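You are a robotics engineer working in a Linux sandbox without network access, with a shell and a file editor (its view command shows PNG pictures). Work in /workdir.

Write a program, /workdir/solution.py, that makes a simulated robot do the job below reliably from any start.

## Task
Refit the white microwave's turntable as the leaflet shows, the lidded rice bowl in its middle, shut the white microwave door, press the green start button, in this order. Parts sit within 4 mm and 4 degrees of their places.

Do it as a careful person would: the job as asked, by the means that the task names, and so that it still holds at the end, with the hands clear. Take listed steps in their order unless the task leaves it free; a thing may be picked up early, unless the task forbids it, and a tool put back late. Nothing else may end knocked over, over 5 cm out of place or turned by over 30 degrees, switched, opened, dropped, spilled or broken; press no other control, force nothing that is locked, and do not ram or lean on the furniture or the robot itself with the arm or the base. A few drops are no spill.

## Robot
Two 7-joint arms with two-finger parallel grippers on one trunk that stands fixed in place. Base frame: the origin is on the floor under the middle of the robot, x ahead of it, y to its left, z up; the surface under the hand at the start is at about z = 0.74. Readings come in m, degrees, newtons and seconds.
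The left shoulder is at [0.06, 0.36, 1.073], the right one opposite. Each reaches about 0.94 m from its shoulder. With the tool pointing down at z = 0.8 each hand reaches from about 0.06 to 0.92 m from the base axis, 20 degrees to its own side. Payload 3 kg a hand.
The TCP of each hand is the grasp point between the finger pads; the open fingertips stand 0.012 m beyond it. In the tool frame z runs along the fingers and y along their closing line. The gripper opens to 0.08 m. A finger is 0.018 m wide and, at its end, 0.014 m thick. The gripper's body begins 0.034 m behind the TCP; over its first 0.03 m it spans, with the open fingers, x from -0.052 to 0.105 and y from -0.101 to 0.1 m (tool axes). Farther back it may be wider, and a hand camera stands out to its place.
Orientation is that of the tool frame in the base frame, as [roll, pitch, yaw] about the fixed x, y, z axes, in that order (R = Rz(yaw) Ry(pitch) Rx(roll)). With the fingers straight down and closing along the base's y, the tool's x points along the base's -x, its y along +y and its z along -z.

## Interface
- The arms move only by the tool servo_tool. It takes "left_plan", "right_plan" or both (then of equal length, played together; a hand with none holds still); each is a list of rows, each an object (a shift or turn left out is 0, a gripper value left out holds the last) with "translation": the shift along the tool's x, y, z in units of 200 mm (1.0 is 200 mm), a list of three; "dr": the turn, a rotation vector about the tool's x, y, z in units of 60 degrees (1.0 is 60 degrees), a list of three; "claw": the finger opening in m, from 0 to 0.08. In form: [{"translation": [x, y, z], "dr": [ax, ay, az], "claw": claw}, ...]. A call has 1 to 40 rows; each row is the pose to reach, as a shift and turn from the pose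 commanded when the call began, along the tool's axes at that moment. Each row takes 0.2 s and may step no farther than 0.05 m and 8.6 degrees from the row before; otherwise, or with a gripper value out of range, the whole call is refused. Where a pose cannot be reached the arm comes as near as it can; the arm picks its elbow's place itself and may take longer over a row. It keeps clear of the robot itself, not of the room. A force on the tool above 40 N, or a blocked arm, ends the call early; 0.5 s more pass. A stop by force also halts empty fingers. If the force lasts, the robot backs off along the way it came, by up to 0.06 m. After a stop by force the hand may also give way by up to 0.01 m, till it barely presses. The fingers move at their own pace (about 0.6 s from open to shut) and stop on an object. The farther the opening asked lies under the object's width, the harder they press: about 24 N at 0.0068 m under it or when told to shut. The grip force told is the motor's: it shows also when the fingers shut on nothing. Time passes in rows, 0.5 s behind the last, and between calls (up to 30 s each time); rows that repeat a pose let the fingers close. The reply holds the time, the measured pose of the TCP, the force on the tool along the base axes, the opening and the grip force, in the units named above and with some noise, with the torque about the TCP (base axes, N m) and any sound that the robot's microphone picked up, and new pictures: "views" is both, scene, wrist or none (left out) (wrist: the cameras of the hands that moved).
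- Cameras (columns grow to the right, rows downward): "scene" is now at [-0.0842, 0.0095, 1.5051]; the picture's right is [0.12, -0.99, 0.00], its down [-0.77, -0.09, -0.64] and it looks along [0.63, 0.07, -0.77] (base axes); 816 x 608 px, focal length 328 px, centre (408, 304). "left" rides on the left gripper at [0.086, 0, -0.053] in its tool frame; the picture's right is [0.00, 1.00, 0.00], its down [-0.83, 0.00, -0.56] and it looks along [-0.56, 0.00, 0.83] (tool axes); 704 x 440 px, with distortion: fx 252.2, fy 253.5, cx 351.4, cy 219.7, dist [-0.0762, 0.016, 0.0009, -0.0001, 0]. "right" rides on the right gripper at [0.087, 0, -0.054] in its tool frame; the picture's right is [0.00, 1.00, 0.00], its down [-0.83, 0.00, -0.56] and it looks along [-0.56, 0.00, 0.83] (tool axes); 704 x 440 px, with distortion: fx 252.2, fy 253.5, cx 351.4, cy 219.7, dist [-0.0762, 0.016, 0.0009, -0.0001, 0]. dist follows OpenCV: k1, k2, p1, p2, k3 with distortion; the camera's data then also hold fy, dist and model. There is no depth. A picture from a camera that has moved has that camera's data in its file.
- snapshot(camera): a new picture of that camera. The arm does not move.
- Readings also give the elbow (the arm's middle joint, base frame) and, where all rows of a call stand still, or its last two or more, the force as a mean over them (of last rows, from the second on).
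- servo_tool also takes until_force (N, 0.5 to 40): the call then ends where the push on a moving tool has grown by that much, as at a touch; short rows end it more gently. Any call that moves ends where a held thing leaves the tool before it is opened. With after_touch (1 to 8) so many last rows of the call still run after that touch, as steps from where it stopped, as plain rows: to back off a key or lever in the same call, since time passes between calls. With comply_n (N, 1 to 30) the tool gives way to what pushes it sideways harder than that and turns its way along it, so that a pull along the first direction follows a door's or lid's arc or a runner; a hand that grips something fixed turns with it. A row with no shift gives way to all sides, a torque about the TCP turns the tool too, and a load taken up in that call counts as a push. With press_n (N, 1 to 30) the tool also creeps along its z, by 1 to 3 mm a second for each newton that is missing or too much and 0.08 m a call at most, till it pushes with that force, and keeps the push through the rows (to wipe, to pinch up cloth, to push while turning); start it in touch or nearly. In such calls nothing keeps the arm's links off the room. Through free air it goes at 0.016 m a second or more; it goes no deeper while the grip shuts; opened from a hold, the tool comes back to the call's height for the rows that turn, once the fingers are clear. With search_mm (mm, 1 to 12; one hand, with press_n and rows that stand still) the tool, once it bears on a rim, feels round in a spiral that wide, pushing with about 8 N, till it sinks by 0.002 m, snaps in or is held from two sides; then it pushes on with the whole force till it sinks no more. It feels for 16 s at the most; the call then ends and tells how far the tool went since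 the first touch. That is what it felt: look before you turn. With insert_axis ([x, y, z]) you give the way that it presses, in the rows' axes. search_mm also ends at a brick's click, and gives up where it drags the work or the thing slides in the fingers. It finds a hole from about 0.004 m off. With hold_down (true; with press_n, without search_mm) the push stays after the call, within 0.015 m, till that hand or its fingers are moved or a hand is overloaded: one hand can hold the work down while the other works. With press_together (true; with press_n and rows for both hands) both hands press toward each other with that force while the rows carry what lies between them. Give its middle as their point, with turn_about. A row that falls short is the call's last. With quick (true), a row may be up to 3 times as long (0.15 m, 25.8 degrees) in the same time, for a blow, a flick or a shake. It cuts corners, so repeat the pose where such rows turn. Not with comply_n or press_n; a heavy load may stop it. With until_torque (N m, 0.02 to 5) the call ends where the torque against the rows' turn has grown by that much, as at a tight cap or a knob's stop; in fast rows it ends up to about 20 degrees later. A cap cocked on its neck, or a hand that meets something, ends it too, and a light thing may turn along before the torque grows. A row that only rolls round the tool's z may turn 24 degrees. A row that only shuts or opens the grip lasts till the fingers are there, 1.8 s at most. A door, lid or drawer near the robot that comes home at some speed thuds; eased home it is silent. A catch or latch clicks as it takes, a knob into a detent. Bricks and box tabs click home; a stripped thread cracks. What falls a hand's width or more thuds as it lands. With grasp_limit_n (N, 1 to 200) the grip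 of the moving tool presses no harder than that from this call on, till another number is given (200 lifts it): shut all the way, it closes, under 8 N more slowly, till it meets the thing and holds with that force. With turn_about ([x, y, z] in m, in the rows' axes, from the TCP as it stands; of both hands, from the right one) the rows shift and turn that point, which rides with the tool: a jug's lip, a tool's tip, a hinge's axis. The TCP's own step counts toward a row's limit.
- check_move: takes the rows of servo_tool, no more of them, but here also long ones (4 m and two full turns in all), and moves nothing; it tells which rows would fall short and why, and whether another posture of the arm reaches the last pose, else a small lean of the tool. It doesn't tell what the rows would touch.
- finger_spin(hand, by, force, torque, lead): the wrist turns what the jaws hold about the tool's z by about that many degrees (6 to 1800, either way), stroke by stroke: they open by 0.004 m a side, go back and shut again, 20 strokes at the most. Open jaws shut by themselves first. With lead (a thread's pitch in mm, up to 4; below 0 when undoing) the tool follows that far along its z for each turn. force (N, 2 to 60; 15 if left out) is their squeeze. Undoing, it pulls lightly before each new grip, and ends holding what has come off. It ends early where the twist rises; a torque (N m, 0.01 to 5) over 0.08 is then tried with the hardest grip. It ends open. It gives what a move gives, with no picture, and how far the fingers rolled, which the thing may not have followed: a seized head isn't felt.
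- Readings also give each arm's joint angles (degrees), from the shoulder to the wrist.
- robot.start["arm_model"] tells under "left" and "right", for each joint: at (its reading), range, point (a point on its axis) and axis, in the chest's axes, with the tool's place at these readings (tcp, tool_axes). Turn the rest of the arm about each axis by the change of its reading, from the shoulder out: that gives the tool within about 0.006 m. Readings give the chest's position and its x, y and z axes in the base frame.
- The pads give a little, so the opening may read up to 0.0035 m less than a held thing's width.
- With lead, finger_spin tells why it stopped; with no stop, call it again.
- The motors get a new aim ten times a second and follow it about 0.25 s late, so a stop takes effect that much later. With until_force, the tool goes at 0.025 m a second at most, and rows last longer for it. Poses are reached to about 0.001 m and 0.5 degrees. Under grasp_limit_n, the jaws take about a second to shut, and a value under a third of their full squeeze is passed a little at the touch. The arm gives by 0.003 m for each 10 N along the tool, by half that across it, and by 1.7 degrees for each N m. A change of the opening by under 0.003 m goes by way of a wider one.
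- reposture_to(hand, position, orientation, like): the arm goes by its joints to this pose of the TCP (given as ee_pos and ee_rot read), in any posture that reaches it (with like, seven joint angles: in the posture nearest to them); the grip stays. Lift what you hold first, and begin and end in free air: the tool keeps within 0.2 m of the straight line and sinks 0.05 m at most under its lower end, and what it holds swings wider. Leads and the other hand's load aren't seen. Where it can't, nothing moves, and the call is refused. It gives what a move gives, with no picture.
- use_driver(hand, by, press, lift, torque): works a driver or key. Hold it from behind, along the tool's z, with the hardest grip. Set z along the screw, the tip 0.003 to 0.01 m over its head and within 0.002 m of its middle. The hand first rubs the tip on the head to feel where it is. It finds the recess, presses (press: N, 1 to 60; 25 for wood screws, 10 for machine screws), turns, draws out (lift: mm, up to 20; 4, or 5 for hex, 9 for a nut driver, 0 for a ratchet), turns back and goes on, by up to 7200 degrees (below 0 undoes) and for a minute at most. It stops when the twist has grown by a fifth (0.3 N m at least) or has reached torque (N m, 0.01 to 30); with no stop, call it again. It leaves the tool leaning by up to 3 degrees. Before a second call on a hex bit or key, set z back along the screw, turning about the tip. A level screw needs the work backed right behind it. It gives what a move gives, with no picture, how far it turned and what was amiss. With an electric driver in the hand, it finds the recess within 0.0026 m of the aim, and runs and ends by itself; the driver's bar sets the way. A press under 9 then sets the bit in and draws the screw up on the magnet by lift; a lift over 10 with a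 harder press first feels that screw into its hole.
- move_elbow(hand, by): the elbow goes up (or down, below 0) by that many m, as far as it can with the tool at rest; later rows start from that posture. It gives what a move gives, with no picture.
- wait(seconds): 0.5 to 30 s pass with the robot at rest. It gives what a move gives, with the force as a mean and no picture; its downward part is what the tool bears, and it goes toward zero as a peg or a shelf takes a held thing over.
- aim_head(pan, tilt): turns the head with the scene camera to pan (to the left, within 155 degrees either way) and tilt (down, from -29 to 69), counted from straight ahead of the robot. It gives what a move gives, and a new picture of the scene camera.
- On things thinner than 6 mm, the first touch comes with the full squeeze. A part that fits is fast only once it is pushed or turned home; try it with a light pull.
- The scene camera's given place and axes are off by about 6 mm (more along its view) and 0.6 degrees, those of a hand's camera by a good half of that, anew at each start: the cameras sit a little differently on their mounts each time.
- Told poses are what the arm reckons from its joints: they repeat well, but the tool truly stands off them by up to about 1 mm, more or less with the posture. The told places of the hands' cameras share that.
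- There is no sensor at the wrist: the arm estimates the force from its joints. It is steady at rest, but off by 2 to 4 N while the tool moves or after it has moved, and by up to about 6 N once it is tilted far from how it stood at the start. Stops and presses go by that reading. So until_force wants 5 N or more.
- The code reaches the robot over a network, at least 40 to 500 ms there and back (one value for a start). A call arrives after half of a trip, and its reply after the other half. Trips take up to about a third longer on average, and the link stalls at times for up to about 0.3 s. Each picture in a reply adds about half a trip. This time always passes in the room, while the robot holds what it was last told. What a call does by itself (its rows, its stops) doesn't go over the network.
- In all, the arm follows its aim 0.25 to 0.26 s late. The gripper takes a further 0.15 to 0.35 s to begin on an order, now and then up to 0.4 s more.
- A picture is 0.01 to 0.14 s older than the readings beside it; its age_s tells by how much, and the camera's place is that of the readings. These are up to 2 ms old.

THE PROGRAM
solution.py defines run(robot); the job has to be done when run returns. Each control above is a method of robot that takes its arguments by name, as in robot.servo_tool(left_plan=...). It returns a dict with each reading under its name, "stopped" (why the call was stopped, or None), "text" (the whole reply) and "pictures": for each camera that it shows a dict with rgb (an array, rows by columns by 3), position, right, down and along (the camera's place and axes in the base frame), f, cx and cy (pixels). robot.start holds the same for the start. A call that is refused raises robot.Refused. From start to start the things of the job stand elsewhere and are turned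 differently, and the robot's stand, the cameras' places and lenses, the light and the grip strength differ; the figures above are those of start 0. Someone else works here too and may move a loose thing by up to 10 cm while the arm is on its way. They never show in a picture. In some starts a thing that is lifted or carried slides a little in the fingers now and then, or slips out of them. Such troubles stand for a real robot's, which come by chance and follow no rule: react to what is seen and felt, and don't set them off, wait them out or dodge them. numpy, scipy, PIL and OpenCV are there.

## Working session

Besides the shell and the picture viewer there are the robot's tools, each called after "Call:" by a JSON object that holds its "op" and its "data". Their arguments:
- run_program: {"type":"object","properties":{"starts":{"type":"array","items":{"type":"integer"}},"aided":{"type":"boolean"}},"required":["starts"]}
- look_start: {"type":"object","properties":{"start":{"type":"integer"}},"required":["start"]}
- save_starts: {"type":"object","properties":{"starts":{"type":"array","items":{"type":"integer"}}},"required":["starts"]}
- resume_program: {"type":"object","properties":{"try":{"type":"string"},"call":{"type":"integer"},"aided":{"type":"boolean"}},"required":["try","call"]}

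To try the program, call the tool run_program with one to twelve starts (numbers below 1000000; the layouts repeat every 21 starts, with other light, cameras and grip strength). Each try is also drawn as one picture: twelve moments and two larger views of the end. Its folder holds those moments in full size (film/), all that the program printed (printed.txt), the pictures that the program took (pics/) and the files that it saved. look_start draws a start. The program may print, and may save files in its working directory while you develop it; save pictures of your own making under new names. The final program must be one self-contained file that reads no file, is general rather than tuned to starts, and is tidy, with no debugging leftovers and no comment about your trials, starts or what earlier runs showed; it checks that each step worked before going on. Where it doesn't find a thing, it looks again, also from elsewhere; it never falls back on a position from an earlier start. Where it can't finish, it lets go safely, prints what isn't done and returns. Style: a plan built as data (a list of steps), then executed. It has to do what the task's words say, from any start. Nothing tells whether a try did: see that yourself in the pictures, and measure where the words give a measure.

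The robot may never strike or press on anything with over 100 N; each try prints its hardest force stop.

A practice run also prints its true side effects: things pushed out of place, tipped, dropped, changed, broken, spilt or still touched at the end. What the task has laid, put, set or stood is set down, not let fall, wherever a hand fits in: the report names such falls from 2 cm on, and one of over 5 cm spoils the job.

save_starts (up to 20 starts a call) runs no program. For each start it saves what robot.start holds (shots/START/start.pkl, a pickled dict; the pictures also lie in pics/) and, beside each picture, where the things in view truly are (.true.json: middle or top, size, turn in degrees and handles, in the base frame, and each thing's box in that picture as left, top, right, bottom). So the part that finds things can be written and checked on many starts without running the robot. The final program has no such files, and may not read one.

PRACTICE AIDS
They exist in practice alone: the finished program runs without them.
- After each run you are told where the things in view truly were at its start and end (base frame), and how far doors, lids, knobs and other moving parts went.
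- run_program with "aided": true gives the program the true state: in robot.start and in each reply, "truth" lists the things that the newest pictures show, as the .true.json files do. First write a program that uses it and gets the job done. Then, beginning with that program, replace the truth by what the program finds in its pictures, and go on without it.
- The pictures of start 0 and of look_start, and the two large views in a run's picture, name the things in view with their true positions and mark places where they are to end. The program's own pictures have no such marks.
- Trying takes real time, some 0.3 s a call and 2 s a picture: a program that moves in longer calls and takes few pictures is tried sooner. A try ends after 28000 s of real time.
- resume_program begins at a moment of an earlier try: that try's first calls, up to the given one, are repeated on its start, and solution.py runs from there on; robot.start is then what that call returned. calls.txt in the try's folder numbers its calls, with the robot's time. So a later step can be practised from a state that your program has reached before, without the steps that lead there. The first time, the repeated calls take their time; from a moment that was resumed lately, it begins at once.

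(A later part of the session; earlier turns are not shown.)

```bash
cd /workdir/dev; ls; wc -l [a-h]_*.py
```

```text
a_geom.py
b_view.py
bias.py
c.sh
c_things.py
d_cell.py
e_survey.py
ends.py
f_transfer.py
fake.py
fdbg.py
fs.py
g.sh
g_parts.py
h_job.py
high.py
l.sh
lib.py
mk.sh
mont.py
moves.py
old
p.sh
rep.py
rp.py
s.sh
t1.py
t10.py
t11.py
t12.py
t13.py
t14.py
t15.py
t16.py
t17.py
t18.py
t19.py
t2.py
t20.py
t21.py
t22.py
t23.py
t24.py
t25.py
t26.py
t27.py
t28.py
t29.py
t3.py
t30.py
t31.py
t32.py
t33.py
t34.py
t35.py
t36.py
t37.py
t38.py
t39.py
t4.py
t40.py
t41.py
t42.py
t43.py
t44.py
t45.py
t46.py
t47.py
t48.py
t49.py
t5.py
t50.py
t51.py
t52.py
t53.py
t54.py
t55.py
t56.py
t57.py
t6.py
t7.py
t8.py
t9.py
v.py
x1.py
x2.py
x3.py
x_c.py
x_main.py
x_nudge.py
x_re.py
x_rel.py
z_dev.py
  201 a_geom.py
  187 b_view.py
  133 c_things.py
  327 d_cell.py
  169 e_survey.py
  189 f_transfer.py
  556 g_parts.py
  158 h_job.py
 1920 total
```

```bash
cd /workdir/dev; cat a_geom.py b_view.py c_things.py
```

```text
from collections.abc import Callable
from contextlib import suppress
from dataclasses import dataclass, replace
from itertools import product

import cv2
import numpy as np
from scipy.spatial.distance import cdist
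from scipy.spatial.transform import Rotation

UP = np.array([0.0, 0.0, 1.0])


# ---------------------------------------------------------------- poses

def turn(axis, degrees):
    """Rotation matrix about an axis."""
    axis = np.asarray(axis, float)
    return Rotation.from_rotvec(axis / np.linalg.norm(axis) * np.radians(degrees)).as_matrix()


def heading(degrees):
    """Level unit vector."""
    a = np.radians(degrees)
    return np.stack([np.cos(a), np.sin(a), 0 * a], -1)


def bearing(vector):
    return np.degrees(np.arctan2(vector[1], vector[0]))


def wrap(degrees, period=360.0):
    return (degrees + period / 2) % period - period / 2


class Pose:
    """A rigid placement: position p and axes R (columns)."""

    def __init__(self, p, R=np.eye(3)):
        self.p, self.R = np.array(p, float), np.array(R, float)

    @staticmethod
    def from_axes(p, axes):
        return Pose(p, Rotation.from_matrix(np.transpose(axes)).as_matrix())

    def __mul__(self, other):
        return Pose(self.p + self.R @ other.p, self.R @ other.R)

    def __add__(self, shift):
        return Pose(self.p + shift, self.R)

    def inverse(self):
        return Pose(-self.R.T @ self.p, self.R.T)

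    def apply(self, points):
        return np.asarray(points, float) @ self.R.T + self.p

    def turned(self, axis, degrees, about):
        R = turn(axis, degrees)
        return Pose(about + R @ (self.p - about), R @ self.R)

    def rotvec_to(self, other):
        return Rotation.from_matrix(self.R.T @ other.R).as_rotvec()

    def steps_to(self, other, stride, degrees):
        """Evenly spaced poses on the straight way to another pose, that one included."""
        w = self.rotvec_to(other)
        n = int(np.ceil(max(np.linalg.norm(other.p - self.p) / stride,
                            np.degrees(np.linalg.norm(w)) / degrees, 1)))
        return [Pose(self.p + (other.p - self.p) * k / n,
                     self.R @ Rotation.from_rotvec(w * k / n).as_matrix()) for k in range(1, n + 1)]

    @property
    def yaw(self):
        return np.degrees(np.arctan2(self.R[1, 0] - self.R[0, 1], self.R[0, 0] + self.R[1, 1]))

    @property
    def heading(self):
        return bearing(self.R[:, 2])

    @property
    def dip(self):
        return self.tilt - 90

    @property
    def tilt(self):
        return np.degrees(np.arccos(np.clip(self.R[2, 2], -1, 1)))


def level(p, yaw=0.0):
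    return Pose(p, turn(UP, yaw))


def tool(p, yaw, dip, roll=0.0):
    """Tool pose that points along a heading, dip degrees under level; at roll 0 the camera is on top."""
    ahead, d = heading(yaw), np.radians(dip)
    z = ahead * np.cos(d) - UP * np.sin(d)
    x = ahead * np.sin(d) + UP * np.cos(d)
    return Pose(p, np.c_[x, np.cross(z, x), z] @ turn(UP, roll))


# ---------------------------------------------------------------- the arm's shape and reach

def ball_grid(xs, ys, zs, radius):
    return [(x, y, z, radius) for x, y, z in product(xs, ys, zs)]


HAND_BALLS = np.array(
    ball_grid((-.01, .01), np.linspace(-.09, .09, 7), (-.048,), .012)           # palm
    + ball_grid((0,), np.linspace(-.079, .079, 7), (-.066, -.092), .025)        # body
    + ball_grid((0,), (-.07, .07), (-.12,), .024)                               # plug and guiding grip
    + ball_grid((0,), (0,), (-.125, -.15, -.175), .046)                         # wrist
    + ball_grid((0,), (0,), (-.2, -.225, -.245), .049)
    + ball_grid((-.047,), (-.008, .008), (-.05,), .007)                         # block on the back
    + ball_grid((-.04,), (0,), (-.066, -.088), .017)
    + ball_grid((-.036,), (-.028, .028), (-.054, -.08), .011)
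    + ball_grid((-.028,), (-.05, .05), (-.052, -.08), .011)
    + ball_grid((.103,), (-.008, .008), (-.067,), .008)                         # camera and bracket
    + ball_grid((.093,), (-.008, .008), (-.053,), .008)
    + [(.092, 0, -.066, .018), (.06, 0, -.08, .013), (0, 0, -.08, .034)])


def finger_balls(opening):
    sides = np.array([-1, 1])
    return np.array(ball_grid((0,), sides * (opening / 2 + .006), (.003,), .009)
                    + ball_grid((0,), sides * (opening / 2 + .015), (-.022,), .012))


def placed(balls, pose):
    return np.c_[pose.apply(balls[:, :3]), balls[:, 3]]


def carried(balls, p, R):
    """Balls (x, y, z, radius) of a body, at many of its placements."""
    centres = p[:, None] + balls[:, :3] @ R.transpose(0, 2, 1)
    return np.concatenate([centres, np.broadcast_to(balls[:, 3:], (len(p), len(balls), 1))], 2)


class Chain:
    """Kinematics of one arm, for many postures at once (joint angles in degrees)."""

    def __init__(self, model, chest, inward):
        self.zero = np.array(model["at"])
        self.low, self.high = np.array(model["range"]).T
        self.points = chest.apply(model["point"])
        axes = np.array(model["axis"]) @ chest.R.T
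        self.axes = axes / np.linalg.norm(axes, axis=1)[:, None]
        self.skews = [np.cross(np.eye(3), a) for a in self.axes]
        self.tcp = chest * Pose.from_axes(model["tcp"], model["tool_axes"])
        self.inward = inward

    def frames(self, Q):
        """Tool positions, tool axes, joint points and joint axes."""
        angles = np.radians(Q - self.zero)[:, :, None, None]
        R, t = np.tile(np.eye(3), (len(Q), 1, 1)), np.zeros((len(Q), 3))
        points, axes = [], []
        for i, K in enumerate(self.skews):
            points.append(R @ self.points[i] + t)
            axes.append(R @ self.axes[i])
            R = R @ (np.eye(3) + np.sin(angles[:, i]) * K + (1 - np.cos(angles[:, i])) * (K @ K))
            t = points[-1] - R @ self.points[i]
        return R @ self.tcp.p + t, R @ self.tcp.R, np.stack(points, 1), np.stack(axes, 1)

    def pose(self, q):
        p, R, _, _ = self.frames(np.array([q], float))
        return Pose(p[0], R[0])

    def approach(self, Q, goal, rounds):
        """Least-motion steps toward a pose, as the arm itself takes them; gives postures and misses."""
        for _ in range(rounds):
            p, R, points, axes = self.frames(Q)
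            error = np.c_[goal.p - p, Rotation.from_matrix(goal.R @ R.transpose(0, 2, 1)).as_rotvec()]
            Jt = np.concatenate([np.cross(axes, p[:, None] - points), axes], 2)
            step = (Jt @ np.linalg.solve(Jt.transpose(0, 2, 1) @ Jt + 1e-5 * np.eye(6), error[..., None]))[..., 0]
            Q = Q + np.degrees(step / np.maximum(1, np.abs(step).max(1) / 0.4)[:, None])
        return Q, np.linalg.norm(error, axis=1)

    def slack(self, Q):
        """Degrees left to the nearest joint limit."""
        return np.minimum(Q - self.low, self.high - Q).min(-1)

    def postures(self, goal, count=120):
        """A spread of elbow-up postures that reach a pose."""
        seeds = np.random.default_rng(0).uniform([-60, -20, -100, 50, -160, -25, -200],
                                                 [120, 90, 100, 150, 160, 70, 110], (count, 7))
        Q, miss = self.approach(seeds, goal, 25)
        Q[:, 6] = wrap(Q[:, 6] + 45) - 45
        Q = Q[(miss < 1e-3) & (self.slack(Q) > 1.5) & (np.abs(Q[:, 2]) < 125)]
        return Q[np.unique(np.round(Q / 10), axis=0, return_index=True)[1]]

    def links(self, Q):
        """Balls that cover the arm from the upper arm to the wrist."""
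        _, _, points, axes = self.frames(Q)
        elbow, wrist, fore = points[:, 3], points[:, 5], axes[:, 4] * self.inward
        across, side = axes[:, 3], axes[:, 5] * self.inward
        balls = [(elbow + across * s, .065) for s in (-.05, .05)]
        balls += [((points[:, 1] + 3 * points[:, 2]) / 4, .07)]
        balls += [(wrist - fore * back + side * out, radius) for back, out, radius in (
            (.33, 0, .06), (.27, 0, .06), (.22, 0, .06), (.18, .04, .055), (.13, .075, .038),
            (.09, .085, .036), (.05, .085, .04), (0, .08, .05), (0, .04, .052), (0, -.01, .054))]
        return np.stack([np.c_[centres, np.full(len(Q), radius)] for centres, radius in balls], 1)


# ---------------------------------------------------------------- matching outlines to pictures

def line(*corners, step=0.004):
    """An outline is an array of short segments; this one runs through the corners."""
    points = [np.array(corners[0], float)]
    for corner in corners[1:]:
        count = int(np.ceil(np.linalg.norm(corner - points[-1]) / step))
        points += list(np.linspace(points[-1], corner, count + 1)[1:])
    return np.stack([points[:-1], points[1:]], 1)


def circle(radius, z, count=48, centre=(0, 0)):
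    points = radius * heading(np.linspace(0, 360, count + 1)) + (*centre, z)
    return np.stack([points[:-1], points[1:]], 1)


def threefold(outline):
    return np.concatenate([outline @ turn(UP, a).T for a in (0, 120, 240)])


def flattened(points, eye):
    """How points appear to an eye that looks at the origin."""
    rays = (points - eye) @ Rotation.align_vectors([-eye], [UP])[0].as_matrix()
    return np.float32(rays[:, :2] / rays[:, 2:])


def silhouette(profile, eye, count=120):
    """The outline of a convex turned body with these (radius, height) corners, seen from a point."""
    points = np.concatenate([circle(radius, z, 120)[:, 0] for radius, z in profile])
    flat = flattened(points, eye)
    hull = cv2.convexHull(flat, clockwise=True, returnPoints=False).ravel()
    hull = np.append(hull, hull[0])
    run = np.append(0, np.cumsum(np.linalg.norm(np.diff(flat[hull], axis=0), axis=1)))
    even = np.stack([np.interp(np.linspace(0, run[-1], count + 1), run, axis) for axis in points[hull].T], 1)
    return np.stack([even[:-1], even[1:]], 1)


def merged(silhouettes, eye):
    """The outline round several bodies."""
    borders = [flattened(outline[:, 0], eye) for outline in silhouettes]
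    return np.array([segment for outline, own in zip(silhouettes, borders)
                     for segment, point in zip(outline, flattened(outline.mean(1), eye))
                     if all(border is own or cv2.pointPolygonTest(border, point, True) < -.003 for border in borders)])


def nudged(pose, offsets):
    """Positions and axes of a pose after each offset: a shift, and a turn vector in degrees."""
    return pose.p + offsets[:, :3], Rotation.from_rotvec(offsets[:, 3:], degrees=True).as_matrix() @ pose.R


HUES = {"blue": (-1, 0, 1), "yellow": (.5, .5, -1), "green": (-1, 1, 0)}


class View:
    """A picture with its camera's pose (x right, y down, z ahead)."""

    def __init__(self, picture, camera, screens):
        self.rgb = np.asarray(picture["rgb"], np.float32)
        self.camera, self.screens = camera, screens
        self.focal = np.float32([picture["f"], picture.get("fy", picture["f"])])
        self.centre = np.float32([picture["cx"], picture["cy"]])
        self.distortion = [float(k) for k in picture.get("dist", [0] * 5)]
        self.fields = {}

    def project(self, points):
        local = np.float32((points - self.camera.p) @ self.camera.R)
        depth = np.maximum(local[..., 2], 1e-3)
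        x, y = local[..., 0] / depth, local[..., 1] / depth
        k1, k2, p1, p2, k3 = self.distortion
        r2 = np.minimum(x * x + y * y, 9)
        gain = 1 + r2 * (k1 + r2 * (k2 + r2 * k3)) + 2 * p1 * y + 2 * p2 * x
        return np.stack([x * gain + p2 * r2, y * gain + p1 * r2], -1) * self.focal + self.centre

    def visible(self, outline, pose):
        """Those segments of an outline that are in the picture and hidden by neither fingers nor furniture."""
        points = pose.apply(outline.mean(1))
        pixels = self.project(points)
        rays = points[:, None] + (self.camera.p - points)[:, None] * np.linspace(.04, .8, 30)[:, None]
        shown = (self.screens.gap(np.pad(rays, ((0, 0), (0, 0), (0, 1)))) > 0) & (
            (pixels > 4) & (pixels < np.array(self.rgb.shape[1::-1]) - 8)).all(1)
        return outline[shown] if shown.mean() > .2 else outline

    def channel(self, tint):
        """The picture as brightness, or as how strongly each pixel leans to a colour."""
        if tint in HUES:
            return np.clip(self.rgb @ np.float32(HUES[tint]) / (self.rgb.max(2) + 15), 0, .6)
        return np.sqrt(self.rgb + 8)

    def edges(self, tint, blur):
        """Per pixel: the edge's strength (0 to 1) as a vector at twice its angle, and the gradient."""
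        if (tint, blur) not in self.fields:
            gx, gy = gradients(self.channel(tint), blur)
            doubled = np.dstack([(gy * gy - gx * gx).sum(2), (-2 * gx * gy).sum(2)])
            size = np.sqrt(np.linalg.norm(doubled, axis=2, keepdims=True)) + 1e-6
            doubled /= size * (size + (.03 / blur if tint in HUES else 2 * np.median(size)))
            if tint == "glass":
                gx, gy = gradients(self.rgb @ np.float32((-.7, 1, -.3)) / (self.rgb.max(2) + 15), 2.5)
            self.fields[tint, blur] = np.dstack([doubled, gx.sum(2), gy.sum(2)])
        return self.fields[tint, blur]

    def trace(self, segments):
        """Middles and unit directions of segments in the picture."""
        ends = self.project(segments)
        along = ends[..., 1, :] - ends[..., 0, :]
        return ends.mean(-2), along / (np.linalg.norm(along, axis=-1, keepdims=True) + 1e-9)

    def support(self, pixels, along, tint, blur):
        """How well the picture's edges run in these directions, from -1 to 1; a tint must be on their left."""
        field = sample(self.edges(tint, blur), pixels)
        u, v = along[..., 0], along[..., 1]
        match = field[..., 0] * (u * u - v * v) + field[..., 1] * 2 * u * v
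        return match * np.where(field[..., 2] * v > field[..., 3] * u, 1, .35) if tint else match

    def scores(self, outline, pose, offsets, tint=None, blur=1.0):
        """Mean support of an outline at each offset from a pose."""
        means = []
        for first in range(0, len(offsets), 2000):
            p, R = nudged(pose, offsets[first:first + 2000])
            points = p[:, None] + outline.reshape(-1, 3) @ R.transpose(0, 2, 1)
            means.append(self.support(*self.trace(points.reshape(len(p), -1, 2, 3)), tint, blur).mean(1))
        return np.concatenate(means)

    def pulls(self, outline, pose, spread, reach, tint):
        """Per segment: pixels to the edge nearby, that edge's strength, and pixels moved by each spread."""
        pixels, along = self.trace(pose.apply(outline))
        normal = along[:, ::-1] * (1, -1)
        steps = np.linspace(-reach, reach, 41)
        probes = pixels[:, None] + steps[:, None] * normal[:, None]
        strength = np.maximum(self.support(probes, along[:, None], tint, 1.0), 1e-3)
        strength = strength / (1 - .9 * strength)
        peak = steps[np.argmax(strength / (1 + (steps / reach) ** 2), 1)]
        weights = strength ** 3 * (np.abs(steps - peak[:, None]) < 1.2)
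        p, R = nudged(pose, np.diag(spread) / 10)
        moved = np.array([self.trace(Pose(*nudge).apply(outline))[0] for nudge in zip(p, R)])
        return (weights @ steps / weights.sum(1), np.minimum(strength.max(1), 1),
                ((moved - pixels) * normal).sum(2).T * 10)


def gradients(image, blur):
    smooth = cv2.GaussianBlur(image, (0, 0), blur)
    return [np.atleast_3d(cv2.Scharr(smooth, -1, i, 1 - i)) / 32 for i in (1, 0)]


def sample(image, pixels):
    return cv2.remap(image, np.float32(pixels), None, cv2.INTER_LINEAR)


def settle(view, outline, pose, spread, tint=None, reaches=(5, 4, 3, 2.5, 2, 2)):
    """Draws an outline onto the edges near it, as far as the spread (m, degrees) makes likely."""
    spread, x, fitted = np.array(spread, float), np.zeros(6), pose
    for reach in reaches:
        gaps, strength, J = view.pulls(outline, fitted, spread, reach, tint)
        step = np.zeros(6)
        for _ in range(4):
            weights = strength ** 2 / (1 + ((gaps - J @ step) / (reach / 4)) ** 2)
            step = np.linalg.solve(J.T * weights @ J + np.eye(6), J.T * weights @ gaps - x)
        x = x + step
        p, R = nudged(pose, np.array([x * spread]))
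        fitted = Pose(p[0], R[0])
    return fitted, view.scores(outline, fitted, np.zeros((1, 6)), tint)[0]


def matches(view, outline, pose, offsets, spread, tint=None, blur=1.5, tries=4):
    """Settles an outline from the most promising offsets; yields poses with their scores."""
    scores = view.scores(outline, pose, offsets, tint, blur)
    for _ in range(tries):
        best = offsets[[np.argmax(scores)]]
        p, R = nudged(pose, best)
        yield settle(view, outline, Pose(p[0], R[0]), spread, tint, (3, 2.5, 2, 2, 2))
        scores[(np.abs(offsets - best) <= spread).all(1)] = -1


def best_of(fits):
    return max(fits, key=lambda fit: fit[1])


def search(*arguments, **options):
    return best_of(matches(*arguments, **options))


def grid(**spans):
    """Offsets on a grid; each of x, y, z, roll, pitch, yaw may be given as (half range, step)."""
    axes = [spans.get(name, (0, 1)) for name in ("x", "y", "z", "roll", "pitch", "yaw")]
    values = [np.arange(-round(half / step), round(half / step) + 1) * step for half, step in axes]
    return np.stack(np.meshgrid(*values), -1).reshape(-1, 6).astype(float)


# ---------------------------------------------------------------- the things of the job
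# The room's frame has its origin on the ground under the drive shaft, with x into the cavity.
# A part's frame has its origin in the middle of its underside, with x along a lobe or a wheel.

COUNTER, FLOOR, CEILING = .74, .782, 1.0
FRONT, PANEL, COUNTER_EDGE, COUNTER_SIDE = -.131, -.163, -.385, -.33
START_BUTTON = np.array([-.169, -.245, .812])
HINGE = np.array([-.161, .168, .89])

FURNITURE = np.array([
    [(FRONT, -.28, .76), (.16, .168, FLOOR)],       # cavity floor
    [(FRONT, -.28, CEILING), (.16, .168, 1.02)],    # roof
    [(FRONT, .151, .76), (.16, .168, 1.02)],        # left wall
    [(FRONT, -.28, .76), (.16, -.151, 1.02)],       # right wall
    [(.135, -.28, .76), (.16, .168, 1.02)],         # back wall
    [(PANEL, -.28, .76), (0, -.169, 1.02)],         # panel
    [(-.17, -.263, .8), (0, -.185, .824)],          # buttons
    [(-.183, -.247, .866), (0, -.199, .914)],       # dial
    [(-.11, -.3, 1.02), (.15, .17, 1.29)],          # leaflet
    [(-.42, -.8, 0), (.5, -.602, 3)],               # side wall of the room
    [(-.4, .23, 0), (.5, 2, .93)],                  # sink unit
    [(COUNTER_EDGE, COUNTER_SIDE, 0), (.5, .23, COUNTER)],
    [(-.275, -.6, 0), (.5, 0, COUNTER)]])
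OPEN_DOOR = np.array([[(-.498, .136, .76), (-.161, .168, 1.02)], [(-.48, .136, .79), (-.452, .213, .99)]])
SHUT_DOOR = np.array([[(-.163, -.169, .76), (FRONT, .168, 1.02)], [(-.208, -.151, .79), (FRONT, -.123, .99)]])


def inside(place):
    return place.p[0] > FRONT and abs(place.p[1]) < .15 and place.p[2] > .77


def upright(x, ys, zs, step=.01):
    """Outline of a rectangle that faces the robot."""
    return line(*[(x, ys[i], zs[k]) for i, k in ((0, 0), (0, 1), (1, 1), (1, 0), (0, 0))], step=step)


PANEL_OUTLINE = upright(PANEL, (-.1795, -.268), (.7735, 1.005))
MOUTH_OUTLINE = upright(FRONT, (-.151, .147), (.785, CEILING), .015)
MICROWAVE_OUTLINE = np.concatenate([PANEL_OUTLINE, MOUTH_OUTLINE])
BUTTON_OUTLINE = upright(START_BUTTON[0], (-.229, -.261), (.824, .802), .002)
SHAFT_TOP = np.array([0, 0, .788])
FAR_WHEEL = np.array([.075, 0, .796])


def pad_outline(opening):
    """The edges of both finger pads that the hand's camera sees, in the tool frame."""
    edges = [((8.7, 9.2, -5), (8.7, 9.2, 8)), ((8, 7.95, -6.3), (-7, 7.95, -6.3)),
             ((8.7, 2, 9), (8.7, 8.5, 9)), ((-8.7, 2, -6), (-8.7, 7.5, -6))]
    pad = np.concatenate([line(*ends, step=1) for ends in edges]) / 1000 + (0, opening / 2, 0)
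    return np.concatenate([pad, pad * (1, -1, 1)])


def hoop(radius, z, thickness, count):
    return [(*(radius * heading(a) + UP * z), thickness) for a in np.linspace(0, 360, count, endpoint=False)]


@dataclass(eq=False)
class Part:
    name: str
    radius: float
    rest: float                 # height of its underside where it waits
    seat: float                 # and where it belongs
    balls: np.ndarray
    body: Callable              # the outline that it is found by, from an eye point in its frame
    marks: Callable = None      # the outline that tells its yaw; it repeats every third of a turn
    tint: str = None
    fades: Callable = None      # whether the tint is lost in a close view, or before the white microwave
    least_score: float = .3
    least_tilt: float = 3.5     # that a picture can tell from lying level

    def tint_at(self, pose, close=False):
        return None if self.fades and self.fades(close, pose.p[2] > .77) else self.tint

    def outline(self, view, pose):
        eye = pose.inverse().apply(view.camera.p)
        marks = [self.marks(eye)] if self.marks not in (None, self.body) and eye[2] > .05 else []
        return view.visible(np.concatenate([self.body(eye), *marks]), pose)


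def lobes(eye):
    corners = [(x, y, 11.7) for x, y in ((7, -4.3), (17, -4.3), (19.4, 0), (17, 4.3), (7, 4.3))]
    return threefold(line(*corners, step=2.5) / 1000)


def band(eye):
    return np.concatenate([circle(.0865, .0095), circle(.0808, .0095)[:, ::-1]])


def wheels(eye):
    """As much of them as the band does not hide."""
    outlines = []
    for yaw in (0, 120, 240):
        axle = tool(heading(yaw) * .0885 + UP * .007, yaw, 0)
        outline = silhouette(((.005, 0), (.0065, .0015), (.0065, .006), (.005, .0075)), axle.inverse().apply(eye), 16)
        outlines.append(axle.apply(outline[outline.mean(1)[:, 2] > .0003]))
    points = np.concatenate(outlines).mean(1)
    at_band_top = points + (eye - points) * np.maximum(.0095 - points[:, 2:], 0) / eye[2]
    return np.concatenate(outlines)[np.linalg.norm(at_band_top[:, :2], axis=1) > .0865]


def hub(eye):
    return np.concatenate([circle(.022, -.001, 24), threefold(circle(.005, -.002, 10, (-.0155, 0)))])


def dome(eye):
    skirt = silhouette(((.053, 0), (.0543, .002), (.0543, .009)), eye, 70)
    brim = silhouette(((.064, .007), (.064, .01), (.04, .013), (.012, .0155)), eye, 90)
    knob = silhouette(((.0107, .014), (.0107, .036)), eye, 50)
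    return merged([skirt, brim, knob], eye)


def flanks(eye):
    """The sides of the bowl and of the rice in it."""
    profiles = ((30.5, 4), (45.7, 21.7), (47.8, 28)), ((34.7, 4), (49.6, 21.5), (56.7, 40), (60.2, 55))
    outline = np.concatenate([silhouette(np.array(profile) / 1000, eye) for profile in profiles])
    return outline[np.ptp(outline[..., 2], axis=1) > .0005]


COUPLER = Part("drive coupler", .02, COUNTER, .783, np.array(hoop(.014, .008, .005, 3)),
               lobes, lobes, "bright", lambda close, raised: raised, least_score=.5)
RING = Part("roller ring", .097, COUNTER, .7826, np.array(hoop(.0835, .0075, .004, 60) + hoop(.092, .009, .0055, 3)),
            band, wheels, "bright", lambda close, raised: close and raised, least_score=.33)
PLATE = Part("glass turntable", .1225, .78, .796, np.array(hoop(.117, .011, .006, 48) + hoop(.09, .007, .004, 16)),
             lambda eye: silhouette(((.104, 0), (.1225, .0118), (.1205, .015)), eye), hub, "glass", least_score=.37)
BOWL = Part("rice bowl", .0605, COUNTER, .8006, np.array(hoop(.052, .046, .01, 24) + hoop(.03, .023, .02, 8)),
            lambda eye: circle(.048, .0265), tint="yellow")
LID = Part("lid", .064, COUNTER, .849,
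           np.array(hoop(.06, .007, .004, 36) + hoop(.035, .009, .005, 12) + [(0, 0, .026, .011)]),
           dome, tint="blue", fades=lambda close, raised: close, least_tilt=2)
BOWL_FROM_THE_SIDE = replace(BOWL, body=flanks, tint=None)
PARTS = (COUPLER, RING, PLATE, BOWL, LID)
```

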